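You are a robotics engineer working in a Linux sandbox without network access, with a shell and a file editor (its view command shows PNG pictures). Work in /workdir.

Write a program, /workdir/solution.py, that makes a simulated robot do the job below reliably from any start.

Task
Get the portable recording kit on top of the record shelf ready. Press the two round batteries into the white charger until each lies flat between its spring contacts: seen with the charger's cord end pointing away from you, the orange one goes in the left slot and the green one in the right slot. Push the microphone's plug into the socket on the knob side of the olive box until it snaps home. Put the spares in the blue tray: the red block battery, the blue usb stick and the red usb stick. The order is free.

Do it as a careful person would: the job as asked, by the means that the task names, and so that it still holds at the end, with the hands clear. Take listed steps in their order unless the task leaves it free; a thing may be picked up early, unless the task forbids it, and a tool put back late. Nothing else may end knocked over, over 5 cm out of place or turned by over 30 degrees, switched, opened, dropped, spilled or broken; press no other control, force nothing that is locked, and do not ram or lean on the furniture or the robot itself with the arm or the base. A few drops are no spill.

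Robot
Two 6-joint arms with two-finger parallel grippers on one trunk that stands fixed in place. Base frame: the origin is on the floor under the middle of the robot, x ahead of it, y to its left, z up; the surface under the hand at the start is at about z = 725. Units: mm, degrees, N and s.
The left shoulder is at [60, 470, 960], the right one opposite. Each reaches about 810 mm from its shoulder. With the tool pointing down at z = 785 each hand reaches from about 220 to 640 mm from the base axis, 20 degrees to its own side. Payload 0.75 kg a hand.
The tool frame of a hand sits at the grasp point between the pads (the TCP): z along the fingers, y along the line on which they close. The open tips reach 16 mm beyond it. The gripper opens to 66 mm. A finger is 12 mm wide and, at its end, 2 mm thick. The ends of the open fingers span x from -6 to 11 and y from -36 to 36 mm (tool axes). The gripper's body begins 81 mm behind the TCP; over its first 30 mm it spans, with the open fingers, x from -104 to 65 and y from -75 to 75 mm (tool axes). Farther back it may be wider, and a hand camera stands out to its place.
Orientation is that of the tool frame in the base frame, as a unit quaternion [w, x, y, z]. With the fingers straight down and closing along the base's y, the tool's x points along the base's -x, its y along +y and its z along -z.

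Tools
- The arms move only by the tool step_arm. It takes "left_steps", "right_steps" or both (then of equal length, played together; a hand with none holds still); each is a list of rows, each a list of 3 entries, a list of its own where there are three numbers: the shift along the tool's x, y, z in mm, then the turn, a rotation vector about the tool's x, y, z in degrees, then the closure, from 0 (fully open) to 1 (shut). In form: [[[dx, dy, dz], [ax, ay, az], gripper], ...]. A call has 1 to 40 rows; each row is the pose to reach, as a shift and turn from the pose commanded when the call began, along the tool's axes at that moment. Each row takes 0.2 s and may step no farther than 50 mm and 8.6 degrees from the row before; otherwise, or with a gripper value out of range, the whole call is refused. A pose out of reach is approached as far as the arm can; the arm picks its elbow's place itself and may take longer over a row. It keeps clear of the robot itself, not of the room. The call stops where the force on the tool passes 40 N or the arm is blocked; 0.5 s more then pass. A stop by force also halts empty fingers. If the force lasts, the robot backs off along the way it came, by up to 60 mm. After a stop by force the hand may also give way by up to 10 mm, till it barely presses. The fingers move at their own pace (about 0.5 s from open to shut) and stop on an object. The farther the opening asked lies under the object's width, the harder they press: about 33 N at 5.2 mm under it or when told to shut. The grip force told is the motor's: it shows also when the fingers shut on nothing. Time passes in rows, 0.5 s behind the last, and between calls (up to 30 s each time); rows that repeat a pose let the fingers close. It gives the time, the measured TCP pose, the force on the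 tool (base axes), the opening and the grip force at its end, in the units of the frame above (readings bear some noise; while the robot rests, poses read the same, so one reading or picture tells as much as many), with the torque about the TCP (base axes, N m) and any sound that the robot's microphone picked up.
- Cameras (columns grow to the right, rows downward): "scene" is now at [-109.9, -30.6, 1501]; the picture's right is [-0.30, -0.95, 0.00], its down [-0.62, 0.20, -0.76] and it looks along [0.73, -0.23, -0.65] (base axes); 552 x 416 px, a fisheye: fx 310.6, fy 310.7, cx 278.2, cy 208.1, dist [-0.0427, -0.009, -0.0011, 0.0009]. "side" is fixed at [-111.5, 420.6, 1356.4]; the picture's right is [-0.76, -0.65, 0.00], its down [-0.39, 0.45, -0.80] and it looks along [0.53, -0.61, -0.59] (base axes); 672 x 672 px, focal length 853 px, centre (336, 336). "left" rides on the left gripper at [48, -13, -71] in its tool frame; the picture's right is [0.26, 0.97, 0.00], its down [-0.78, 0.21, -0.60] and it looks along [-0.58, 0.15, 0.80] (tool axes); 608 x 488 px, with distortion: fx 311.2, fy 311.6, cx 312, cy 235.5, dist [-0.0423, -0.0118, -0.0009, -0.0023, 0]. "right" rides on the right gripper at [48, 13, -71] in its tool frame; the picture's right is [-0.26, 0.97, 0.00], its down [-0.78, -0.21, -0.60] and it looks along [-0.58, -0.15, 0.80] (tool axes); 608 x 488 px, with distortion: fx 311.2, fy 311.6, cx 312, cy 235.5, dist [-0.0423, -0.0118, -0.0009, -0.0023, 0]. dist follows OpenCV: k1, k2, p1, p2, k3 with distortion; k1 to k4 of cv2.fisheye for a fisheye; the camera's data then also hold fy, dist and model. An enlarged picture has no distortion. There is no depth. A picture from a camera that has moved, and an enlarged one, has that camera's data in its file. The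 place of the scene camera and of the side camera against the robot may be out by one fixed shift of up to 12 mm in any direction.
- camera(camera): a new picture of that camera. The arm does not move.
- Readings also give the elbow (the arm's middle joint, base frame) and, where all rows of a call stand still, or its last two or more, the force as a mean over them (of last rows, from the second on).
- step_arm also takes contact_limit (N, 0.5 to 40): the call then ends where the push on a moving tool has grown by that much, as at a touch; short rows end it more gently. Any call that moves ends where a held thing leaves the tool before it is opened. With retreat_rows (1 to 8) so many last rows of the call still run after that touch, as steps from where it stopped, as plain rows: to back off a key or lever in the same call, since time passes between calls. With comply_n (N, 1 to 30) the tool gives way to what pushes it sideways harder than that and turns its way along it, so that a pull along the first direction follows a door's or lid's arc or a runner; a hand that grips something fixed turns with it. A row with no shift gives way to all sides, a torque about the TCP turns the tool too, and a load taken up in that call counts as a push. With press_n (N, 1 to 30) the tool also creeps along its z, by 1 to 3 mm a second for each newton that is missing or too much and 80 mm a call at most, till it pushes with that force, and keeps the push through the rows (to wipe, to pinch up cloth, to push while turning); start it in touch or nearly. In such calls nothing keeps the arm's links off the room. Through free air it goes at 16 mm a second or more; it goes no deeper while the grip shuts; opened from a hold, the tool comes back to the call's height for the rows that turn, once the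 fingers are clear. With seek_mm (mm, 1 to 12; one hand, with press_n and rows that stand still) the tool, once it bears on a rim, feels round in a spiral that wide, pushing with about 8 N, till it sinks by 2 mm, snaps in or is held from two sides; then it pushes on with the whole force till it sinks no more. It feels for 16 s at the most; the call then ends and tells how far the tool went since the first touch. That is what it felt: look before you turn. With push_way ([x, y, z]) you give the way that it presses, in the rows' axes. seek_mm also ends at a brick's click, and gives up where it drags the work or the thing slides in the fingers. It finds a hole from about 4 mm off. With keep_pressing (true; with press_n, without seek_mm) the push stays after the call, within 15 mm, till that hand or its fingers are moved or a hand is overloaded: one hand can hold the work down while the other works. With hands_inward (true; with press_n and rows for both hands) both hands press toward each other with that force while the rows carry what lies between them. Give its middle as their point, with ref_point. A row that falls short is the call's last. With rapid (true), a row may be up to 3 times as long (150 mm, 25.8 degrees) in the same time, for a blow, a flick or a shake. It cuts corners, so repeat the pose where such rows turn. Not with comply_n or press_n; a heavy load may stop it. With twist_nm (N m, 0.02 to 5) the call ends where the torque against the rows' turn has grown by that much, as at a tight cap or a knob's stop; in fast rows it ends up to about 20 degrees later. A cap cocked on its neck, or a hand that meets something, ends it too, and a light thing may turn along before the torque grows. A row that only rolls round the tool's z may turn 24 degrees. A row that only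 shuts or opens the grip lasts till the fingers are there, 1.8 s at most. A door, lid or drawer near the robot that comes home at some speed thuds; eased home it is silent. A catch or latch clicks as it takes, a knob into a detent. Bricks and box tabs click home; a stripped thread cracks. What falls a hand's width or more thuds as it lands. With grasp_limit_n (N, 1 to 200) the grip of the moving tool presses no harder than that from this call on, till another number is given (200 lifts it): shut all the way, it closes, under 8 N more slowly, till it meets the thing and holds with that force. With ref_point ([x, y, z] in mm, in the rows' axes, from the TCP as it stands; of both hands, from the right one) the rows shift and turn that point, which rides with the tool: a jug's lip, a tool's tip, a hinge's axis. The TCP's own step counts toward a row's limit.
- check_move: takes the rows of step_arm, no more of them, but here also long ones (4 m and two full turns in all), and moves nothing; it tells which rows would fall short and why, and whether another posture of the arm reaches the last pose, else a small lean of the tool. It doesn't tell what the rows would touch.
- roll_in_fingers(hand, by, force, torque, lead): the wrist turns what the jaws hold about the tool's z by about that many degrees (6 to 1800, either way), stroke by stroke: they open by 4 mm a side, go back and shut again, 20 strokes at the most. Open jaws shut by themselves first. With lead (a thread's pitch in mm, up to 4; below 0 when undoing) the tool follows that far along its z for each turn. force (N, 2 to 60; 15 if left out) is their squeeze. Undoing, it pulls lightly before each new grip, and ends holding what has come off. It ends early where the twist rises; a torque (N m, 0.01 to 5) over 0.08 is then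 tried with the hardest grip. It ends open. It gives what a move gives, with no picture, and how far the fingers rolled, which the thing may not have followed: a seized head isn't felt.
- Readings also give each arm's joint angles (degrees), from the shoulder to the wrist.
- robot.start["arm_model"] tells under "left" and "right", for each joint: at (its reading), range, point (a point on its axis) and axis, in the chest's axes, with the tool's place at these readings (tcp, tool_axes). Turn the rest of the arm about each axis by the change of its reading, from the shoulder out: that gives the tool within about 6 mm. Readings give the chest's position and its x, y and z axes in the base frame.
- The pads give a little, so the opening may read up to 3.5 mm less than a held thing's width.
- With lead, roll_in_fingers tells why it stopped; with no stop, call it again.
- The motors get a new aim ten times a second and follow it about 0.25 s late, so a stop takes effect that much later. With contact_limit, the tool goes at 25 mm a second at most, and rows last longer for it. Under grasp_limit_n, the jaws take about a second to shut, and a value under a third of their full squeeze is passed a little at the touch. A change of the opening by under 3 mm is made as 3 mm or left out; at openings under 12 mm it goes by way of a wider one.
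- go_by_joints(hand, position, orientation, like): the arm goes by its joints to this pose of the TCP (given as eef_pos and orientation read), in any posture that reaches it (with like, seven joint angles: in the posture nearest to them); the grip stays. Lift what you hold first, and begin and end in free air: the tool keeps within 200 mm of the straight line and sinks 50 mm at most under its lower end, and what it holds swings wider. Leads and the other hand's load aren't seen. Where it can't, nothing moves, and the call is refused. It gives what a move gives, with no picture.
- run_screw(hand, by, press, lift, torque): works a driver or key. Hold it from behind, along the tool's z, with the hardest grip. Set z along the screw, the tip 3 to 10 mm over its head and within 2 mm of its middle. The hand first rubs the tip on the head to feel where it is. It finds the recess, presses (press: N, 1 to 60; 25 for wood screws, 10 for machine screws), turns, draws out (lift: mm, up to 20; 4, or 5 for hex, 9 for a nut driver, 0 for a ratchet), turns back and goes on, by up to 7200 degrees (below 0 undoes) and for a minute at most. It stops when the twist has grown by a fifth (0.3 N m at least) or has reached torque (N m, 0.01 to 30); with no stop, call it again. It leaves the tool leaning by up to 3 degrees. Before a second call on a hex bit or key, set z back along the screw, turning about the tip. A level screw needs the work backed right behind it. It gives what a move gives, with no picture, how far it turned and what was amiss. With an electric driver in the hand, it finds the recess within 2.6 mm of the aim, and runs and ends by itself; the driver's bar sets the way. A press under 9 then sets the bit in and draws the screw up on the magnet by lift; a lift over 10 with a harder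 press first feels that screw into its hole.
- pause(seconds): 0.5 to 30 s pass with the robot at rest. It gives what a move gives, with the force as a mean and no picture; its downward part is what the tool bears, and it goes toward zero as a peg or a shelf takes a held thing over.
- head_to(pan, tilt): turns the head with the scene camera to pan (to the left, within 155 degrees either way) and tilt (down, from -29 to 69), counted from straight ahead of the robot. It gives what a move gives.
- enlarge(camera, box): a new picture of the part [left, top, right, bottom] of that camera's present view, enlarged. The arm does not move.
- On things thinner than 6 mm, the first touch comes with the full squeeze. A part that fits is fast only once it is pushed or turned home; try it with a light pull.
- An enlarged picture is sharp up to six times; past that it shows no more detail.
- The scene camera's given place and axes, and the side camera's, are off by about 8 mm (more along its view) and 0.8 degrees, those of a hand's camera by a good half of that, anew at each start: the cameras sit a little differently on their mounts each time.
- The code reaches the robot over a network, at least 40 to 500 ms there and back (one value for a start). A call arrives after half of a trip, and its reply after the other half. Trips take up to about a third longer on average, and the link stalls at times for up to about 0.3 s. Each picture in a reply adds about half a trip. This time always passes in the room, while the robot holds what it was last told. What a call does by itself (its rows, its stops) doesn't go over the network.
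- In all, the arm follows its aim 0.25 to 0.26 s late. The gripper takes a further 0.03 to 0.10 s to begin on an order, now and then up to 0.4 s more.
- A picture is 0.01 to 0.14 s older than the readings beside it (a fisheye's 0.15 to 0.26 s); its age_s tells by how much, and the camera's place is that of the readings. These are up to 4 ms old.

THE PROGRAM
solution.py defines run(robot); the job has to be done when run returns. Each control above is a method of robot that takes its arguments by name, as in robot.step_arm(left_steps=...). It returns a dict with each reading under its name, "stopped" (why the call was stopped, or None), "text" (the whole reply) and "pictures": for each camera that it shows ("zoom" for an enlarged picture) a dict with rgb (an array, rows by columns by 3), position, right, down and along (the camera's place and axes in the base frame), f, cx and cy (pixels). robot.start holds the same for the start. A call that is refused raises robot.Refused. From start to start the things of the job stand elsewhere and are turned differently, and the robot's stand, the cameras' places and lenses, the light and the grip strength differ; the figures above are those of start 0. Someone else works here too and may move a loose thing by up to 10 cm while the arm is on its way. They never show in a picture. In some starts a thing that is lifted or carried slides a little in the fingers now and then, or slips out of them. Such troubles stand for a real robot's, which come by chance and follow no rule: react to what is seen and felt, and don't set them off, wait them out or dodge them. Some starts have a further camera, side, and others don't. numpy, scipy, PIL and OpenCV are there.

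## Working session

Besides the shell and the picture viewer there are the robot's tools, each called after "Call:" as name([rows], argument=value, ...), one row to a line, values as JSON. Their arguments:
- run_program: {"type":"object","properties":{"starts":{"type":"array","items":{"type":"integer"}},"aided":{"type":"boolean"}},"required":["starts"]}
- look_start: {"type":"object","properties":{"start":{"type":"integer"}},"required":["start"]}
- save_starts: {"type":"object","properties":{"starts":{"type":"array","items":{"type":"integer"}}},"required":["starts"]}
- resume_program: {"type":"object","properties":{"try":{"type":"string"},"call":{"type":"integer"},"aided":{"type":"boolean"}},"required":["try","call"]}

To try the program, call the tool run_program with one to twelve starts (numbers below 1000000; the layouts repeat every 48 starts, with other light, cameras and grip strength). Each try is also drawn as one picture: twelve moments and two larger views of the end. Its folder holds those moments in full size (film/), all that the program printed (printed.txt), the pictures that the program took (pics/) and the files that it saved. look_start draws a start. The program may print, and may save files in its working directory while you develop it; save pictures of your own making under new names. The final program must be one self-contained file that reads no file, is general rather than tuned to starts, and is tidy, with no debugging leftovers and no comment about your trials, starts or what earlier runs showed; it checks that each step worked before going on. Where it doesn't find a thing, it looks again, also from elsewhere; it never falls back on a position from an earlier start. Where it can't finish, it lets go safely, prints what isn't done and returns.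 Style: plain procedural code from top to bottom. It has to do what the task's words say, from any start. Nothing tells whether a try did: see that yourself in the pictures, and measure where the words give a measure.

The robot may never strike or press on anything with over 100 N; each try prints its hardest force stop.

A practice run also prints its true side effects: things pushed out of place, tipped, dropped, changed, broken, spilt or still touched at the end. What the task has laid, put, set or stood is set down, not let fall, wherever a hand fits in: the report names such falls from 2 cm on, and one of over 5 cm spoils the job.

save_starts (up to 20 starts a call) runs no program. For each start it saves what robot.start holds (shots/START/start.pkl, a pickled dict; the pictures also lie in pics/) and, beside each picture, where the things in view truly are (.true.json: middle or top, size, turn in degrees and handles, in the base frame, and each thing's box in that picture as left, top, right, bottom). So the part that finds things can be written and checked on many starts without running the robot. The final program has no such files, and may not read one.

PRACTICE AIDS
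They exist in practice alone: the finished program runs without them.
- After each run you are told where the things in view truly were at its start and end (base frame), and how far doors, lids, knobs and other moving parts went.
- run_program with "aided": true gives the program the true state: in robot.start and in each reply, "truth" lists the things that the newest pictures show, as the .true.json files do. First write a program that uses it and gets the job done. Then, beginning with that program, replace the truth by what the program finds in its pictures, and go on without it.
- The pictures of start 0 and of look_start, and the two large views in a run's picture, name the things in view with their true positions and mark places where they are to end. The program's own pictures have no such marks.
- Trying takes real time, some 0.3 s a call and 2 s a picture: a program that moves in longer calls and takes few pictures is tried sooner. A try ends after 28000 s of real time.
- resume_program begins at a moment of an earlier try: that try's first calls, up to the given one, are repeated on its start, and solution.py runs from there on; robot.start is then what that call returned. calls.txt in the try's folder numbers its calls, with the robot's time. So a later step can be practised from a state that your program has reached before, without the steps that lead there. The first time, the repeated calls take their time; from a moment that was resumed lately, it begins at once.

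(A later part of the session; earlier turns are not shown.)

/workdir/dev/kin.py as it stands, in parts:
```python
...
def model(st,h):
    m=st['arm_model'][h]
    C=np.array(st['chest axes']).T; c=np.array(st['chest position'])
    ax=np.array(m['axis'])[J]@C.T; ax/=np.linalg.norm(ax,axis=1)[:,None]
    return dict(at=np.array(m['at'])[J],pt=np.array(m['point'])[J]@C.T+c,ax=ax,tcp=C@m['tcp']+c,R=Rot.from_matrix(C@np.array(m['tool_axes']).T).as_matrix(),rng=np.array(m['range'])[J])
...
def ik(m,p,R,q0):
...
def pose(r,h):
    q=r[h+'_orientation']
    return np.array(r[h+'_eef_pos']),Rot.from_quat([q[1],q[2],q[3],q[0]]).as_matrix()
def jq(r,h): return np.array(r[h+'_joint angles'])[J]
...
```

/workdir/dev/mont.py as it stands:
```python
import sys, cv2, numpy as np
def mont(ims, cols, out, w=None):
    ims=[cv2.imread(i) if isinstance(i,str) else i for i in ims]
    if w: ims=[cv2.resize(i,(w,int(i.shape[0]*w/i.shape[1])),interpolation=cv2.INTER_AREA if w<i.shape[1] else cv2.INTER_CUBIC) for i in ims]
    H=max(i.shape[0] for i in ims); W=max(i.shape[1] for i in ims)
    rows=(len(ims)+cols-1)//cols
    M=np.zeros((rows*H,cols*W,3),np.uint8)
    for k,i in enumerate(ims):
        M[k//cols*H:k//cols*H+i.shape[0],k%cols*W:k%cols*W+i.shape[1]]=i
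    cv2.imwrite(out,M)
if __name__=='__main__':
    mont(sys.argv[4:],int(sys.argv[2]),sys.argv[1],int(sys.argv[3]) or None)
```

Call:
run_program(starts=[0,5,14], aided=true)

```text
start 0: the program ran to its end; ended at 181 s after 166 calls; force stops 0; side effects: none; picture: runs/004_start0/film.png
truly, at the start (base frame, mm): rechargeable battery middle [361.0, -87.0, 732.0], turned 101.0 degrees; first charger slot top [449.0, -57.0, 743.0], turned 90.0 degrees; rechargeable battery middle [301.0, -62.0, 732.0], turned 154.0 degrees; second charger slot top [411.0, -57.0, 743.0], turned 90.0 degrees; usb stick middle [351.0, 140.0, 729.0], turned 90.0 degrees; blue battery tray middle [451.0, 119.0, 732.0], turned -109.0 degrees; usb stick middle [571.0, 70.0, 729.0], turned 90.0 degrees; block battery middle [293.0, 178.0, 749.0], turned -24.0 degrees; microphone plug middle [358.0, -200.0, 731.0], turned 90.0 degrees; interface input socket middle [457.0, -164.0, 748.0], turned -90.0 degrees; battery charger middle [430.0, -50.0, 739.0], turned 180.0 degrees; interface gain knob middle [449.0, -200.0, 748.0], turned to 135.0 degrees (shut 0.0, open 270.0); interface volume knob middle [449.0, -280.0, 753.0], turned to 135.0 degrees (shut 0.0, open 270.0); olive audio interface middle [520.0, -230.0, 751.0], turned -90.0 degrees; microphone cord middle [419.0, -322.0, 742.0]; charger mains cord middle [542.0, -115.0, 729.0]
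truly, at the end (base frame, mm): rechargeable battery middle [361.0, -87.0, 732.0], turned 101.0 degrees; first charger slot top [449.0, -57.0, 743.0], turned 90.0 degrees; rechargeable battery middle [301.0, -62.0, 732.0], turned 154.0 degrees; second charger slot top [411.0, -57.0, 743.0], turned 90.0 degrees; usb stick middle [351.0, 140.0, 729.0], turned 90.0 degrees; blue battery tray middle [451.0, 119.0, 732.0], turned -109.0 degrees; usb stick middle [571.0, 70.0, 729.0], turned 90.0 degrees; block battery middle [293.0, 178.0, 749.0], turned -24.0 degrees; microphone plug middle [358.0, -200.0, 731.0], turned 90.0 degrees; interface input socket middle [457.0, -164.0, 748.0], turned -90.0 degrees; battery charger middle [430.0, -50.0, 739.0], turned 180.0 degrees; charger mains plug middle [594.0, -50.0, 736.0], turned 90.0 degrees; microphone cord middle [419.0, -322.0, 742.0]; charger mains cord middle [542.0, -115.0, 729.0]; interface volume knob middle [449.0, -280.0, 753.0], turned to 135.0 degrees (shut 0.0, open 270.0); interface gain knob middle [449.0, -200.0, 748.0], turned to 135.0 degrees (shut 0.0, open 270.0)
truly, parts that move: interface gain knob turns from 0 (shut) to 270 (open) degrees: 135 at the start, 135 to 135 on the way, 135 at the end; interface volume knob turns from 0 (shut) to 270 (open) degrees: 135 at the start, 135 to 135 on the way, 135 at the end

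start 5: the program ran to its end; ended at 152 s after 166 calls; force stops 0; side effects: none; picture: runs/004_start5/film.png
truly, at the start (base frame, mm): rechargeable battery middle [343.0, -133.0, 732.0], turned 93.0 degrees; first charger slot top [449.0, -107.0, 743.0], turned 90.0 degrees; rechargeable battery middle [290.0, -16.0, 732.0], turned -9.0 degrees; second charger slot top [411.0, -107.0, 743.0], turned 90.0 degrees; usb stick middle [351.0, 90.0, 729.0], turned 90.0 degrees; blue battery tray middle [501.0, 123.0, 732.0], turned 177.0 degrees; usb stick middle [571.0, 20.0, 729.0], turned 90.0 degrees; block battery middle [328.0, 33.0, 749.0], turned -12.0 degrees; microphone plug middle [358.0, -250.0, 731.0], turned 90.0 degrees; interface input socket middle [457.0, -214.0, 748.0], turned -90.0 degrees; interface gain knob middle [449.0, -250.0, 748.0], turned to 135.0 degrees (shut 0.0, open 270.0); interface volume knob middle [449.0, -330.0, 753.0], turned to 135.0 degrees (shut 0.0, open 270.0); microphone cord middle [419.0, -372.0, 742.0]; battery charger middle [430.0, -100.0, 739.0], turned 180.0 degrees; olive audio interface middle [520.0, -280.0, 751.0], turned -90.0 degrees; charger mains cord middle [542.0, -165.0, 729.0]
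truly, at the end (base frame, mm): rechargeable battery middle [343.0, -133.0, 732.0], turned 93.0 degrees; first charger slot top [449.0, -107.0, 743.0], turned 90.0 degrees; rechargeable battery middle [290.0, -16.0, 732.0], turned -9.0 degrees; second charger slot top [411.0, -107.0, 743.0], turned 90.0 degrees; usb stick middle [351.0, 90.0, 729.0], turned 90.0 degrees; blue battery tray middle [501.0, 123.0, 732.0], turned 177.0 degrees; usb stick middle [571.0, 20.0, 729.0], turned 90.0 degrees; block battery middle [330.0, 33.0, 749.0], turned -11.0 degrees; microphone plug middle [358.0, -250.0, 731.0], turned 90.0 degrees; battery charger middle [430.0, -100.0, 739.0], turned 180.0 degrees; microphone cord middle [419.0, -372.0, 742.0]; interface volume knob middle [449.0, -330.0, 753.0], turned to 135.0 degrees (shut 0.0, open 270.0); headphones middle [450.0, 360.0, 762.0], turned 90.0 degrees; charger mains plug middle [594.0, -100.0, 736.0], turned 90.0 degrees; interface gain knob middle [449.0, -250.0, 748.0], turned to 135.0 degrees (shut 0.0, open 270.0); charger mains cord middle [542.0, -165.0, 729.0]
truly, parts that move: interface gain knob turns from 0 (shut) to 270 (open) degrees: 135 at the start, 135 to 135 on the way, 135 at the end; interface volume knob turns from 0 (shut) to 270 (open) degrees: 135 at the start, 135 to 135 on the way, 135 at the end

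start 14: the program ran to its end; ended at 170 s after 166 calls; force stops 0; side effects: none; picture: runs/004_start14/film.png
truly, at the start (base frame, mm): rechargeable battery middle [327.0, -138.0, 732.0], turned 160.0 degrees; first charger slot top [499.0, -57.0, 743.0], turned 90.0 degrees; rechargeable battery middle [391.0, 25.0, 732.0], turned 157.0 degrees; second charger slot top [461.0, -57.0, 743.0], turned 90.0 degrees; usb stick middle [401.0, 140.0, 729.0], turned 90.0 degrees; blue battery tray middle [569.0, 169.0, 732.0], turned -153.0 degrees; usb stick middle [621.0, 70.0, 729.0], turned 90.0 degrees; block battery middle [348.0, 172.0, 749.0], turned -67.0 degrees; microphone plug middle [408.0, -200.0, 731.0], turned 90.0 degrees; interface input socket middle [507.0, -164.0, 748.0], turned -90.0 degrees; interface gain knob middle [499.0, -200.0, 748.0], turned to 135.0 degrees (shut 0.0, open 270.0); battery charger middle [480.0, -50.0, 739.0], turned 180.0 degrees; interface volume knob middle [499.0, -280.0, 753.0], turned to 135.0 degrees (shut 0.0, open 270.0); microphone cord middle [469.0, -322.0, 742.0]; olive audio interface middle [570.0, -230.0, 751.0], turned -90.0 degrees; charger mains cord middle [592.0, -115.0, 729.0]
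truly, at the end (base frame, mm): rechargeable battery middle [327.0, -138.0, 732.0], turned 160.0 degrees; first charger slot top [499.0, -57.0, 743.0], turned 90.0 degrees; rechargeable battery middle [391.0, 25.0, 732.0], turned 157.0 degrees; second charger slot top [461.0, -57.0, 743.0], turned 90.0 degrees; usb stick middle [401.0, 140.0, 729.0], turned 90.0 degrees; blue battery tray middle [569.0, 169.0, 732.0], turned -153.0 degrees; usb stick middle [621.0, 70.0, 729.0], turned 90.0 degrees; block battery middle [348.0, 172.0, 749.0], turned -67.0 degrees; microphone plug middle [408.0, -200.0, 731.0], turned 90.0 degrees; battery charger middle [480.0, -50.0, 739.0], turned 180.0 degrees; microphone cord middle [469.0, -322.0, 742.0]; charger mains plug middle [644.0, -50.0, 736.0], turned 90.0 degrees; charger mains cord middle [592.0, -115.0, 729.0]; interface volume knob middle [499.0, -280.0, 753.0], turned to 135.0 degrees (shut 0.0, open 270.0); interface gain knob middle [499.0, -200.0, 748.0], turned to 135.0 degrees (shut 0.0, open 270.0); headphones middle [500.0, 410.0, 762.0], turned 90.0 degrees
truly, parts that move: interface gain knob turns from 0 (shut) to 270 (open) degrees: 135 at the start, 135 to 135 on the way, 135 at the end; interface volume knob turns from 0 (shut) to 270 (open) degrees: 135 at the start, 135 to 135 on the way, 135 at the end
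```

```bash
cd /workdir; cat > dev/t2.py <<'E'
import pickle,sys
from kin import *
np.set_printoptions(precision=2,suppress=True,linewidth=200)
L=pickle.load(open(f'runs/004_start{sys.argv[1]}/log.pkl','rb'))
st=L[0][1]
h='right';m=model(st,h)
prev=None
for tag,r,cmd in L[:106]:
    if 'right_eef_pos' in r:
        p1,R1=pose(r,h)
        q,_=ik(m,p1,R1,jq(r,h)); qc,e=ik(m,*cmd[h],q)
        if prev is not None and tag!='step_arm' or len(sys.argv)>2 and prev is not None:
            print(tag[:5],'dq',q-prev,'qc-q',qc-q,'perr',p1-cmd[h][0],'F',r[h+'_wrist_force'])
        prev=q
E
python3 dev/t2.py 0 1 | cut -c1-170
```

```text
go_by dq [ 0.01  0.02 -0.04  0.    0.03  0.01] qc-q [-0.01 -0.02  0.04 -0.   -0.03 -0.01] perr [0.  0.1 0.1] F [-4.3, -5.4, -4.7]
go_by dq [ -0.12   2.29  14.86  -0.02 -17.31   0.02] qc-q [ 0.1  -0.28  0.3   0.11 -0.52 -0.05] perr [ 0.6 -1.  -0.6] F [1.8, 1.2, 6.3]
step_ dq [  9.9   44.95 -50.25 -18.36   3.14  83.37] qc-q [ 0.15 -1.25  0.75 -0.61 -0.46  0.62] perr [-1.24 -1.63 -9.79] F [-13.5, -24.3, 1.0]
step_ dq [ -3.1   -8.02  20.34   3.45 -15.78  -9.18] qc-q [-0.26 -3.01  0.34  0.31 -0.31 -0.44] perr [ -5.39  -5.73 -28.52] F [12.0, 22.3, -6.5]
step_ dq [-11.43  -6.07  -0.14  38.72   7.62 -35.78] qc-q [-0.2  -2.46 -0.58  0.74  0.22 -0.69] perr [ -4.23  -5.01 -28.65] F [-2.8, -2.9, -7.4]
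step_ dq [ 11.08   2.61 -12.1  -20.04  13.42  -1.18] qc-q [ 0.24 -0.4  -0.66 -0.33  0.27 -0.32] perr [-0.13 -2.59 -7.28] F [-13.9, -23.3, -1.5]
step_ dq [  0.19 -20.95  49.92  -4.6  -41.82 -12.21] qc-q [-0.14 -2.7   0.23  0.06 -0.27 -0.56] perr [ -3.8   -4.08 -22.14] F [9.4, 14.7, -5.4]
step_ dq [  9.48  -0.39   6.27 -25.74  -7.56  20.83] qc-q [ 0.35 -1.52  0.25 -0.4  -0.33  0.27] perr [  1.02  -4.53 -12.06] F [4.6, 9.6, -2.4]
step_ dq [ -6.97  23.57 -68.73  22.95  77.68 -66.8 ] qc-q [-0.01 -0.53 -0.48 -0.09  0.18  0.02] perr [-0.89 -0.77 -6.98] F [-15.7, -25.9, -4.2]
step_ dq [-19.94 -23.54  64.26  25.24 -56.55 -49.23] qc-q [-0.04 -2.38 -0.02  0.33 -0.18 -0.03] perr [ -4.53  -4.49 -18.6 ] F [12.4, 10.7, -5.7]
step_ dq [  8.07  12.47 -43.21 -16.82  46.86  19.55] qc-q [ 0.36 -0.08 -1.02 -0.32  0.38  0.15] perr [-0.25 -3.21 -5.23] F [-13.6, -17.0, -2.8]
step_ dq [  5.86  -3.49  18.17 -14.39 -23.72   1.02] qc-q [ 0.39 -2.5   0.09 -0.49 -0.32  0.56] perr [ -1.57  -5.12 -20.85] F [12.9, 17.9, -3.3]
step_ dq [ -8.74 -29.13  41.28  17.54 -24.82 -17.23] qc-q [-0.47 -2.4   0.1   0.32  0.37 -0.24] perr [ -2.3    0.54 -15.12] F [9.5, 11.0, -1.4]
step_ dq [ 15.65   3.64   5.28 -33.47 -16.94  38.41] qc-q [ 0.21 -0.34  0.22 -1.17 -0.24  0.64] perr [-0.77 -0.5  -2.21] F [1.6, 2.9, 5.4]
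step_ dq [ -7.17 -15.37  18.12  11.95  -4.72 -25.97] qc-q [-0.39 -2.3   0.51  0.57  0.02 -0.67] perr [-0.85  0.71 -9.76] F [5.3, 10.1, -3.5]
step_ dq [  2.3   31.79 -48.44   1.68  40.22  -8.5 ] qc-q [ 0.36 -0.13 -1.33 -0.06  0.95 -0.08] perr [-0.78 -5.37 -7.04] F [-7.8, -13.1, 0.5]
step_ dq [  0.11   9.05 -17.29  -1.18   9.63  -3.23] qc-q [ 0.08 -0.14 -1.05 -0.42  0.54 -0.04] perr [-2.83 -2.76 -6.39] F [-11.3, -15.1, -0.6]
step_ dq [-12.08  -7.99  25.28  -1.42 -33.03 -18.67] qc-q [-0.06 -2.76  0.28  0.16 -0.07 -0.38] perr [ -3.59  -3.47 -20.88] F [11.7, 12.2, -7.0]
step_ dq [  9.89  17.28 -38.56 -10.92  32.57 -13.29] qc-q [ 0.33 -0.29 -0.63 -0.55  0.38  0.12] perr [-0.58 -3.01 -6.67] F [-12.5, -18.8, 0.6]
step_ dq [ -9.71 -11.25  18.19  23.61  -7.35 -15.19] qc-q [-0.04 -2.86  0.48  0.47 -0.18 -0.04] perr [ -1.19  -2.95 -21.7 ] F [14.6, 15.9, -3.2]
step_ dq [ -6.28   3.39   2.63  13.52 -14.56 -20.75] qc-q [-0.28 -0.08 -0.11  0.91 -0.43 -0.9 ] perr [-2.19 -1.8  -1.8 ] F [-0.4, -0.5, 4.0]
step_ dq [ -0.96  -2.58 -11.85 -11.71  24.19  -3.37] qc-q [-0.28 -1.97 -1.93 -0.31  0.93 -0.54] perr [ -8.14  -1.88 -26.5 ] F [-1.4, 0.0, -8.3]
step_ dq [ 10.79  -4.43  29.09 -14.25 -45.31  12.85] qc-q [ 0.24 -1.64  0.38 -0.56 -0.62  0.49] perr [ -1.88  -4.13 -12.92] F [8.8, 8.2, -1.2]
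step_ dq [ -2.08   4.76 -33.9   -1.33  43.45 -27.5 ] qc-q [-0.3  -0.27 -0.92 -0.11  0.37 -0.33] perr [-4.01  0.37 -7.29] F [-14.4, -14.3, -1.2]
step_ dq [  5.41  -8.54  20.48  15.66 -11.14  91.97] qc-q [ 0.22 -2.43  0.28 -0.04 -0.43  0.39] perr [ -0.5  -3.3 -18.5] F [11.4, 13.6, -2.5]
step_ dq [-2.37  5.15 -1.21  0.03 -5.15 57.31] qc-q [-0.19 -0.31 -0.76 -0.02 -0.31  0.28] perr [-5.2 -3.5 -6.2] F [-11.8, -11.9, 1.8]
step_ dq [ 0.03  0.07 -0.15 -0.09  0.    0.18] qc-q [-0.22 -0.38 -0.61  0.07 -0.31  0.1 ] perr [-4.7 -3.  -6.1] F [-10.2, -10.4, 0.9]
step_ dq [ 0.02  0.03 -0.08 -0.09 -0.03  0.29] qc-q [-0.24 -0.41 -0.53  0.17 -0.28 -0.19] perr [-4.3 -2.7 -6. ] F [-7.1, -7.8, 1.8]
step_ dq [-0.04  0.02 -0.07  0.08 -0.03 -0.08] qc-q [-0.19 -0.43 -0.46  0.08 -0.25 -0.12] perr [-3.9 -2.4 -5.8] F [-7.1, -7.9, 2.2]
step_ dq [-0.01  0.    0.03 -0.01 -0.2  -0.  ] qc-q [-0.19 -0.43 -0.5   0.1  -0.05 -0.11] perr [-3.5 -2.1 -6. ] F [-1.8, -1.1, 3.7]
step_ dq [ 0.05  0.07 -0.03 -0.09 -0.12  0.09] qc-q [-0.24 -0.51 -0.47  0.19  0.07 -0.2 ] perr [-3.3 -1.7 -6.5] F [0.8, -0.2, 2.2]
small dq [-0.1  -0.01  0.02 -0.   -0.01 -0.1 ] qc-q [-0.31 -0.26 -0.92  0.19  0.27 -0.28] perr [-4.7 -2.3 -6.5] F [-7.3, -7.8, 2.6]
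small dq [-0.18  0.15 -0.26  0.08  0.02 -0.22] qc-q [-0.31 -0.17 -1.09  0.11  0.44 -0.24] perr [-5.  -2.3 -6.6] F [-12.5, -12.1, 1.0]
small dq [-0.17  0.18 -0.37 -0.01  0.03 -0.16] qc-q [-0.32 -0.11 -1.15  0.13  0.6  -0.26] perr [-4.8 -2.  -6.4] F [-12.5, -12.8, -0.2]
small dq [-0.25  0.35 -0.59 -0.    0.24 -0.13] qc-q [-0.24 -0.22 -1.    0.13  0.56 -0.3 ] perr [-4.  -2.  -6.6] F [-12.9, -13.2, 1.0]
small dq [-0.21  0.06 -0.32 -0.    0.26 -0.21] qc-q [-0.2  -0.03 -1.12  0.13  0.5  -0.26] perr [-4.1 -2.6 -5.6] F [-12.9, -13.0, 0.8]
small dq [-0.48  0.73 -1.31  0.09  0.65 -0.51] qc-q [-0.16 -0.14 -0.94  0.05  0.35 -0.18] perr [-3.8 -2.4 -5.7] F [-13.4, -12.7, 0.2]
small dq [-0.02  0.05 -0.09 -0.    0.04 -0.02] qc-q [ 0.03 -0.44 -0.39  0.05  0.1   0.01] perr [-1.5 -2.3 -5.7] F [-6.5, -6.1, 0.8]
small dq [ 0.06  0.02  0.17 -0.08 -0.11  0.09] qc-q [ 0.14 -0.72 -0.11  0.13  0.01  0.09] perr [-0.1 -2.6 -6.7] F [5.0, 5.8, 2.3]
small dq [ 0.2   0.04  0.5  -0.06 -0.13  0.23] qc-q [ 0.11 -1.   -0.16  0.19 -0.06  0.04] perr [-0.9 -3.4 -9.4] F [6.9, 6.5, 2.2]
small dq [ 0.23 -0.    0.36  0.1  -0.28  0.19] qc-q [ 0.06 -1.25 -0.08  0.09  0.02  0.02] perr [ -1.3  -2.7 -11.1] F [6.9, 7.4, 2.2]
small dq [ 0.13  0.05  0.22 -0.07 -0.02  0.16] qc-q [ 0.11 -1.54  0.14  0.16 -0.16  0.04] perr [ -0.8  -3.1 -12.5] F [9.0, 9.6, 1.2]
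small dq [ 0.12 -0.11  0.62  0.1  -0.44  0.08] qc-q [ 0.17 -1.67 -0.05  0.06  0.09  0.14] perr [ -1.   -3.6 -14.5] F [8.9, 9.2, 0.1]
small dq [ 0.24  0.01  0.55 -0.05 -0.15  0.26] qc-q [ 0.1  -1.92 -0.17  0.11  0.05  0.05] perr [ -2.2  -4.4 -17.1] F [11.3, 12.3, -1.9]
small dq [ 0.25 -0.01  0.44 -0.06 -0.18  0.16] qc-q [ 0.03 -2.14 -0.18  0.17  0.04  0.07] perr [ -2.9  -4.6 -19. ] F [13.4, 12.8, -2.9]
small dq [ 0.31 -0.2   1.05  0.14 -0.45  0.36] qc-q [ 0.17 -2.53 -0.18  0.03  0.02  0.16] perr [ -2.9  -5.8 -22.1] F [12.5, 14.6, -3.5]
small dq [ 0.48 -0.53  0.87 -0.07 -0.41  0.51] qc-q [ 0.15 -2.57 -0.02  0.11 -0.02  0.1 ] perr [ -2.4  -5.3 -21.6] F [13.6, 14.8, -5.8]
small dq [ 0.22 -0.07  0.07  0.01  0.    0.22] qc-q [ 0.08 -2.22 -0.58  0.1   0.19  0.03] perr [ -4.   -6.3 -21.3] F [7.6, 7.0, -5.1]
small dq [ 0.15 -0.01 -0.11  0.01  0.12  0.14] qc-q [ 0.08 -1.94 -0.96  0.09  0.29  0.04] perr [ -4.8  -7.3 -20.7] F [-1.4, -2.5, -6.6]
small dq [ 0.14  0.03 -0.55 -0.11  0.29  0.18] qc-q [ 0.1  -1.69 -0.91  0.2   0.21  0.01] perr [ -4.   -7.1 -18.4] F [-3.2, -5.1, -6.1]
small dq [ 0.17 -0.02 -0.36  0.07  0.13  0.14] qc-q [ 0.07 -1.39 -1.04  0.13  0.3   0.01] perr [ -4.2  -6.7 -16.6] F [-4.8, -7.8, -4.8]
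small dq [ 0.17 -0.05 -0.45  0.05  0.09  0.04] qc-q [ 0.05 -1.06 -1.1   0.08  0.44  0.13] perr [ -3.9  -5.8 -14.1] F [-6.5, -8.2, -3.2]
small dq [ 0.37 -0.03 -1.18 -0.16  0.49  0.44] qc-q [ 0.04 -0.32 -1.2   0.24  0.52  0.05] perr [-2.7 -5.1 -8.4] F [-9.6, -12.7, 0.3]
small dq [-0.02  0.09 -0.41  0.08  0.24 -0.06] qc-q [-0.09 -0.69 -0.28  0.16  0.05 -0.04] perr [-1.9 -2.  -7.2] F [-1.9, -1.0, 2.3]
small dq [ 0.03 -0.03  0.25 -0.08 -0.13  0.07] qc-q [-0.27 -0.94 -0.02  0.24 -0.05 -0.25] perr [-2.5 -0.7 -8.1] F [4.0, 6.8, 3.5]
small dq [-0.25  0.02  0.15  0.09 -0.1  -0.29] qc-q [-0.16 -1.25  0.34  0.15 -0.17 -0.11] perr [-1.4 -0.3 -9. ] F [4.2, 6.1, 1.8]
small dq [-0.12 -0.08  0.77  0.03 -0.37 -0.13] qc-q [-0.19 -1.44  0.08  0.11 -0.03 -0.12] perr [ -2.6  -1.2 -11.9] F [7.3, 10.1, 0.7]
small dq [-0.09  0.03  0.42 -0.06 -0.2  -0.06] qc-q [-0.25 -1.75  0.16  0.18 -0.05 -0.21] perr [ -3.   -1.2 -14.1] F [7.5, 11.6, 0.5]
small dq [-0.08 -0.03  0.67 -0.05 -0.23 -0.06] qc-q [-0.32 -2.   -0.01  0.23 -0.04 -0.31] perr [ -4.3  -2.1 -16.9] F [9.8, 12.4, -1.2]
small dq [-0.13 -0.05  0.34  0.01 -0.13 -0.02] qc-q [-0.34 -2.22  0.14  0.21 -0.13 -0.43] perr [ -4.4  -1.9 -18. ] F [9.7, 13.6, -3.5]
small dq [-0.17  0.    0.35  0.11 -0.12 -0.22] qc-q [-0.32 -2.5   0.27  0.1  -0.23 -0.36] perr [ -4.6  -1.9 -19.6] F [11.1, 15.1, -2.9]
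small dq [-0.42 -0.55  1.31 -0.   -0.6  -0.42] qc-q [-0.28 -2.62  0.16  0.11 -0.15 -0.33] perr [ -4.8  -2.6 -21. ] F [12.9, 15.5, -4.4]
small dq [-0.42 -0.65  1.14 -0.02 -0.5  -0.41] qc-q [-0.25 -2.63  0.19  0.13 -0.16 -0.31] perr [ -4.5  -2.7 -20.8] F [11.6, 14.8, -4.4]
small dq [-0.1  -0.13  0.19 -0.01 -0.06 -0.21] qc-q [-0.16 -2.68 -0.12  0.14  0.19 -0.11] perr [ -4.3  -3.7 -22.6] F [4.0, 5.6, -7.9]
small dq [-0.06 -0.16 -0.09  0.08  0.16  0.01] qc-q [-0.1  -2.7  -0.15  0.06  0.33 -0.12] perr [ -3.9  -3.6 -22.9] F [4.9, 6.8, -7.7]
small dq [ 0.02 -0.22 -0.   -0.08  0.32  0.06] qc-q [-0.12 -2.65 -0.27  0.14  0.31 -0.18] perr [ -4.2  -4.1 -23. ] F [4.2, 5.1, -8.3]
small dq [ 0.02 -0.33  0.05  0.    0.28  0.02] qc-q [-0.14 -2.49 -0.44  0.14  0.32 -0.2 ] perr [ -4.7  -4.4 -22.5] F [2.9, 4.2, -7.4]
small dq [-0.01  0.03 -0.12  0.03  0.42 -0.02] qc-q [-0.13 -2.68 -0.45  0.11  0.2  -0.18] perr [ -5.2  -5.  -24.1] F [-0.3, 0.3, -9.2]
small dq [-0.02 -0.51 -0.13 -0.    0.65 -0.02] qc-q [-0.1  -2.58 -0.65  0.11  0.3  -0.15] perr [ -5.3  -5.4 -24.2] F [-0.2, -1.1, -9.1]
small dq [-0.    0.   -0.11 -0.    0.11 -0.  ] qc-q [-0.1  -2.42 -0.4   0.11 -0.11 -0.15] perr [ -5.1  -5.2 -21.7] F [1.3, 2.4, -5.8]
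small dq [ 0.   -0.09  0.   -0.03 -0.23  0.01] qc-q [-0.1  -2.16 -0.27  0.14 -0.18 -0.16] perr [ -4.4  -4.5 -19. ] F [7.9, 9.5, -4.0]
small dq [ 0.07 -0.05  0.07 -0.12 -0.42  0.13] qc-q [-0.17 -1.95 -0.21  0.26 -0.05 -0.29] perr [ -3.8  -3.5 -17. ] F [9.2, 11.0, -2.1]
small dq [-0.03 -0.03  0.05  0.07 -0.27 -0.06] qc-q [-0.14 -1.75 -0.13  0.19 -0.08 -0.23] perr [ -3.3  -3.  -15. ] F [6.9, 9.0, -1.5]
small dq [-0.08  0.05 -0.04  0.16 -0.19 -0.15] qc-q [-0.06 -1.63  0.03  0.03 -0.19 -0.08] perr [ -2.7  -2.5 -13.3] F [7.7, 10.0, -0.2]
small dq [ 0.03 -0.07  0.27 -0.11 -0.44  0.08] qc-q [-0.09 -1.39 -0.12  0.14 -0.04 -0.16] perr [ -2.6  -2.5 -12. ] F [8.3, 9.7, -0.2]
small dq [-0.    0.04 -0.03 -0.01 -0.17  0.01] qc-q [-0.09 -1.26  0.03  0.15 -0.17 -0.16] perr [ -2.1  -2.  -10.2] F [5.8, 6.0, 0.8]
small dq [ 0.   -0.07  0.13 -0.03 -0.39  0.02] qc-q [-0.1  -1.02  0.02  0.18 -0.07 -0.18] perr [-1.6 -1.5 -8.3] F [5.7, 6.8, 2.1]
small dq [-0.02  0.09  0.05  0.07 -0.39 -0.05] qc-q [-0.08 -0.66  0.24  0.11 -0.41 -0.13] perr [-1.1 -0.8 -4.3] F [0.5, 0.4, 4.2]
```

```bash
cd /workdir; python3 - <<'E'
import pickle,sys,cv2
sys.path.insert(0,'dev')
from mont import mont
ims=[]
for s in (5,14):
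    L=pickle.load(open(f'runs/004_start{s}/log.pkl','rb'))
    P=[r['pictures']['right']['rgb'][:,:,::-1] for t,r,c in L if t=='cal' and 'right' in r['pictures']]
    F=[r['pictures']['left']['rgb'][:,:,::-1] for t,r,c in L if t=='fing' and 'left' in r['pictures']]
    ims+=[P[2],P[10],P[17]] + ([F[0],F[2],F[4]] if s==5 else [])
mont(ims,3,'view/a.png')
E
```

```text
(no output)
```

View /workdir/view/a.png

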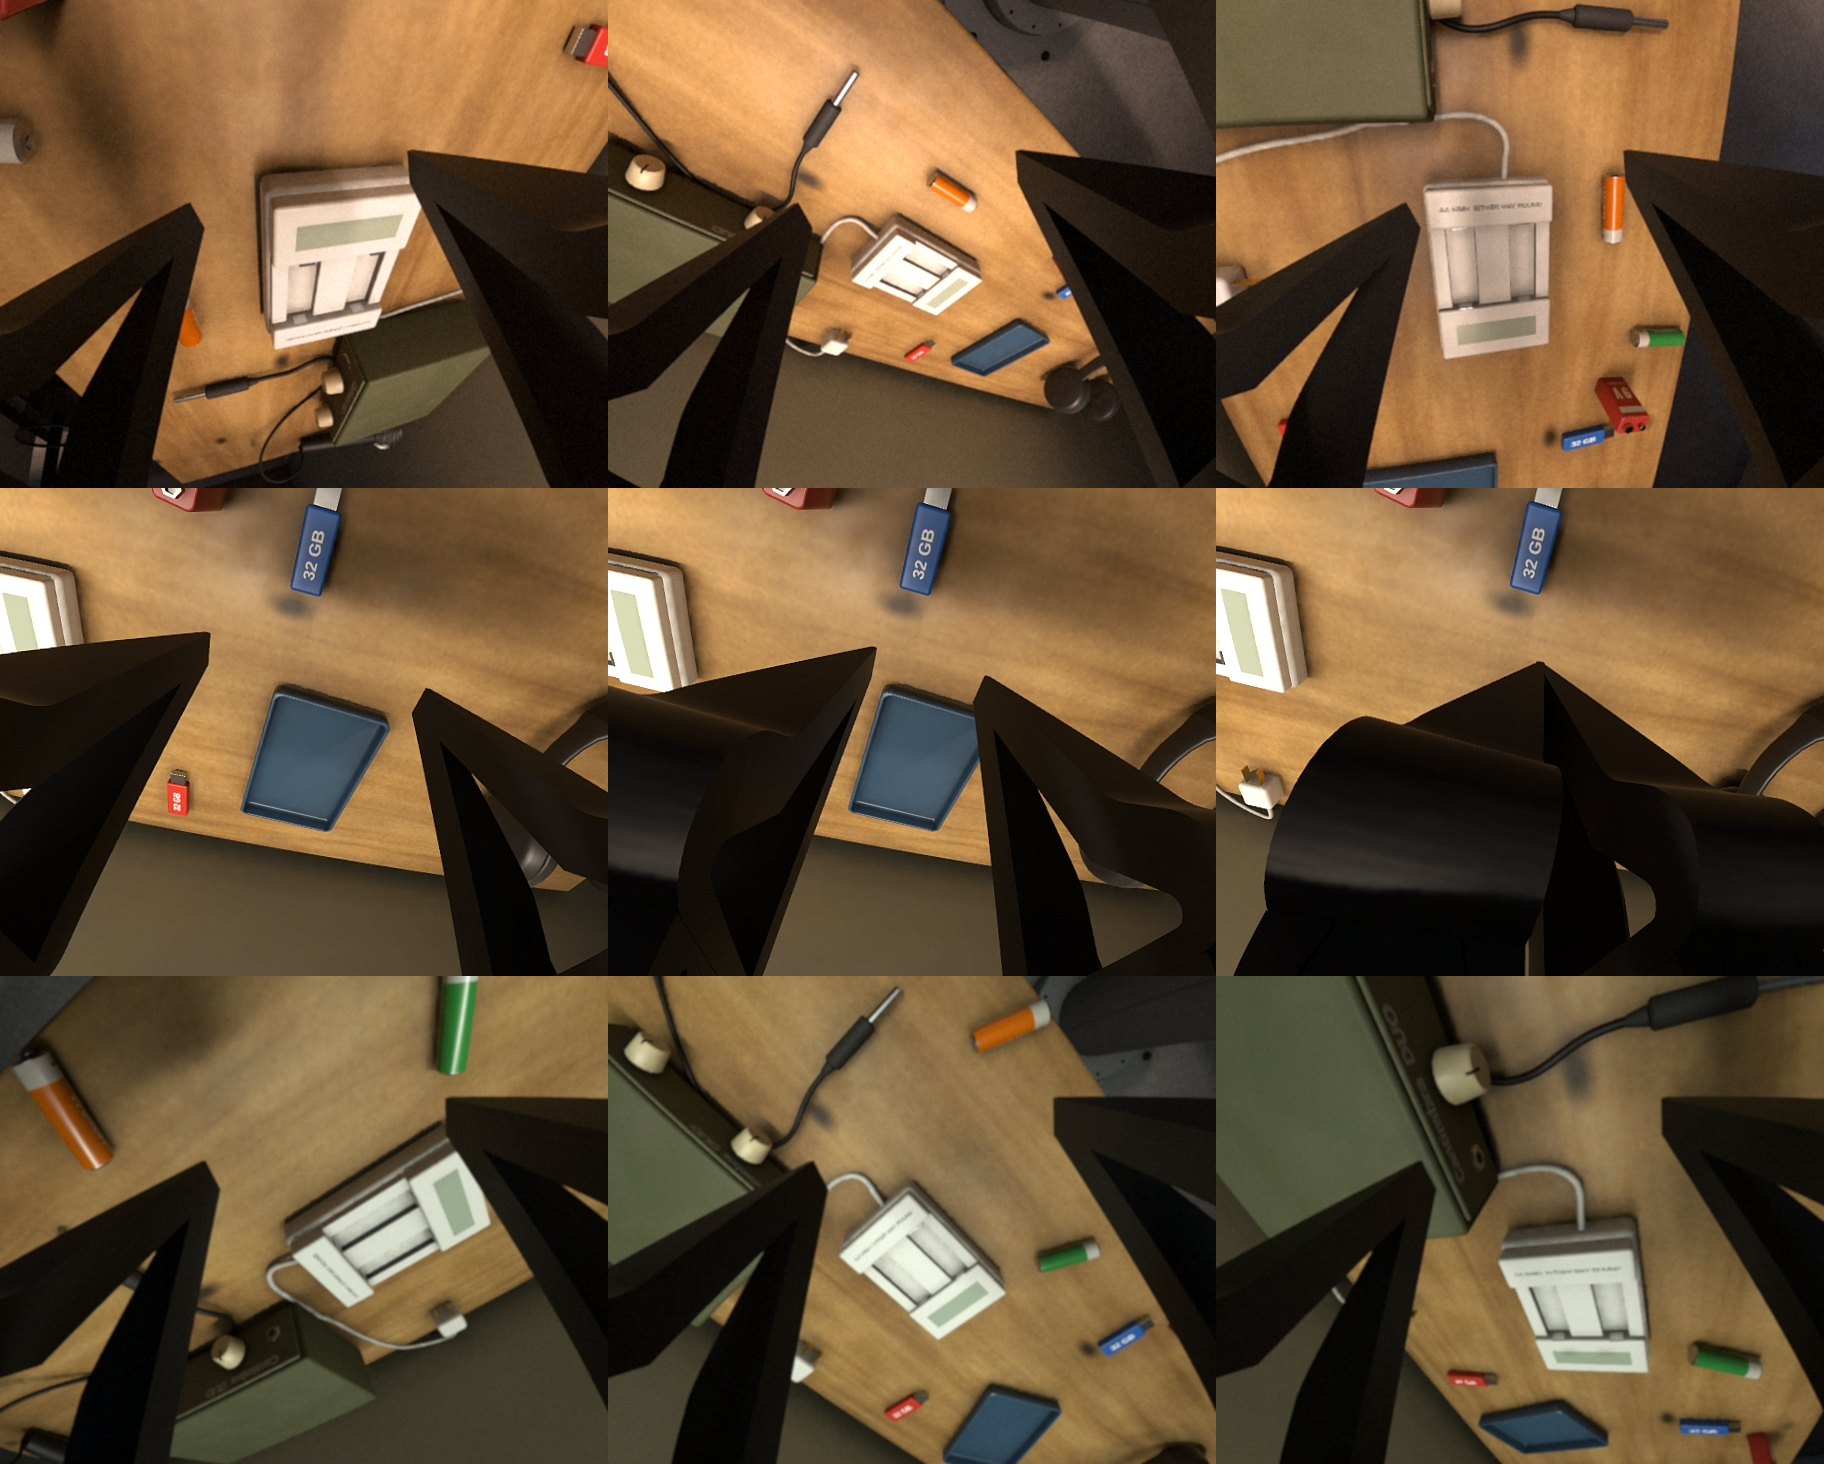

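```bash
cd /workdir; cat > dev/vis.py <<'E'
import numpy as np, cv2
def cam(p):
    R=np.c_[p['right'],p['down'],p['along']]
    U,_,V=np.linalg.svd(R)
    return np.array(p['position'],float),U@V
def proj(p,Y):
    Y=np.asarray(Y,float)
    z=np.maximum(Y[...,2],1e-3)
    x=Y[...,0]/z;y=Y[...,1]/z
    if p.get('model')=='radial':
        k1,k2,p1,p2,k3=p['dist']
        r2=x*x+y*y; rc=np.minimum(r2,2.2); k=1+rc*(k1+rc*(k2+rc*k3))
        x,y=x*k+2*p1*x*y+p2*(r2+2*x*x),y*k+p1*(r2+2*y*y)+2*p2*x*y
    return np.stack([p['f']*x+p['cx']-.5,p.get('fy',p['f'])*y+p['cy']-.5],-1)
def rays(p,uv):
    uv=np.asarray(uv,float)
    x0=(uv[...,0]+.5-p['cx'])/p['f'];y0=(uv[...,1]+.5-p['cy'])/p.get('fy',p['f'])
    x,y=x0,y0
    if p.get('model')=='radial':
        k1,k2,p1,p2,k3=p['dist']
        for i in range(12):
            r2=np.minimum(x*x+y*y,2.2);k=1+r2*(k1+r2*(k2+r2*k3))
            x,y=(x0-2*p1*x*y-p2*(r2+2*x*x))/k,(y0-p1*(r2+2*y*y)-2*p2*x*y)/k
    return np.stack([x,y,np.ones_like(x)],-1)
def rectify(p,img,c,R,x0,y0,w,h,s=1.,z=725.):
    X=np.stack(np.broadcast_arrays(x0+s*np.arange(w)[None,:],y0+s*np.arange(h)[:,None],z),-1)
    uv=proj(p,(X-c)@R).astype(np.float32)
    return cv2.remap(img,uv[...,0],uv[...,1],cv2.INTER_LINEAR)
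E
cat > dev/t3.py <<'E'
import pickle,sys
from kin import *
from vis import *
from mont import mont
ims=[]
for s in (5,14):
    L=pickle.load(open(f'runs/004_start{s}/log.pkl','rb'))
    P=[r['pictures']['right'] for t,r,c in L if t=='cal' and 'right' in r['pictures']]
    for k in(2,10,11,17):
        p=P[k]
        im=rectify(p,p['rgb'],*cam(p),230,-300,450,500)
        f=im.astype(np.float32)
        g=np.log(f[...,0]+f[...,1]+5)
        hsv=cv2.cvtColor(cv2.GaussianBlur(im,(0,0),1),cv2.COLOR_RGB2HSV)
        m=((hsv[...,0]>8)&(hsv[...,0]<24)&(hsv[...,1]>60)&(hsv[...,1]<200)&(hsv[...,2]>60)).astype(np.uint8)
        m=cv2.erode(m,np.ones((7,7),np.uint8)).astype(np.float32)
        B=lambda s:cv2.GaussianBlur(g*m,(0,0),s)/(cv2.GaussianBlur(m,(0,0),s)+1e-6)
        d=(B(1.2)-B(4))*m
        ims.append(cv2.cvtColor(np.clip(128+d*4000,0,255).astype(np.uint8),cv2.COLOR_GRAY2BGR))
mont(ims,4,'view/a.png')
E
python3 dev/t3.py
```

```text
(no output)
```

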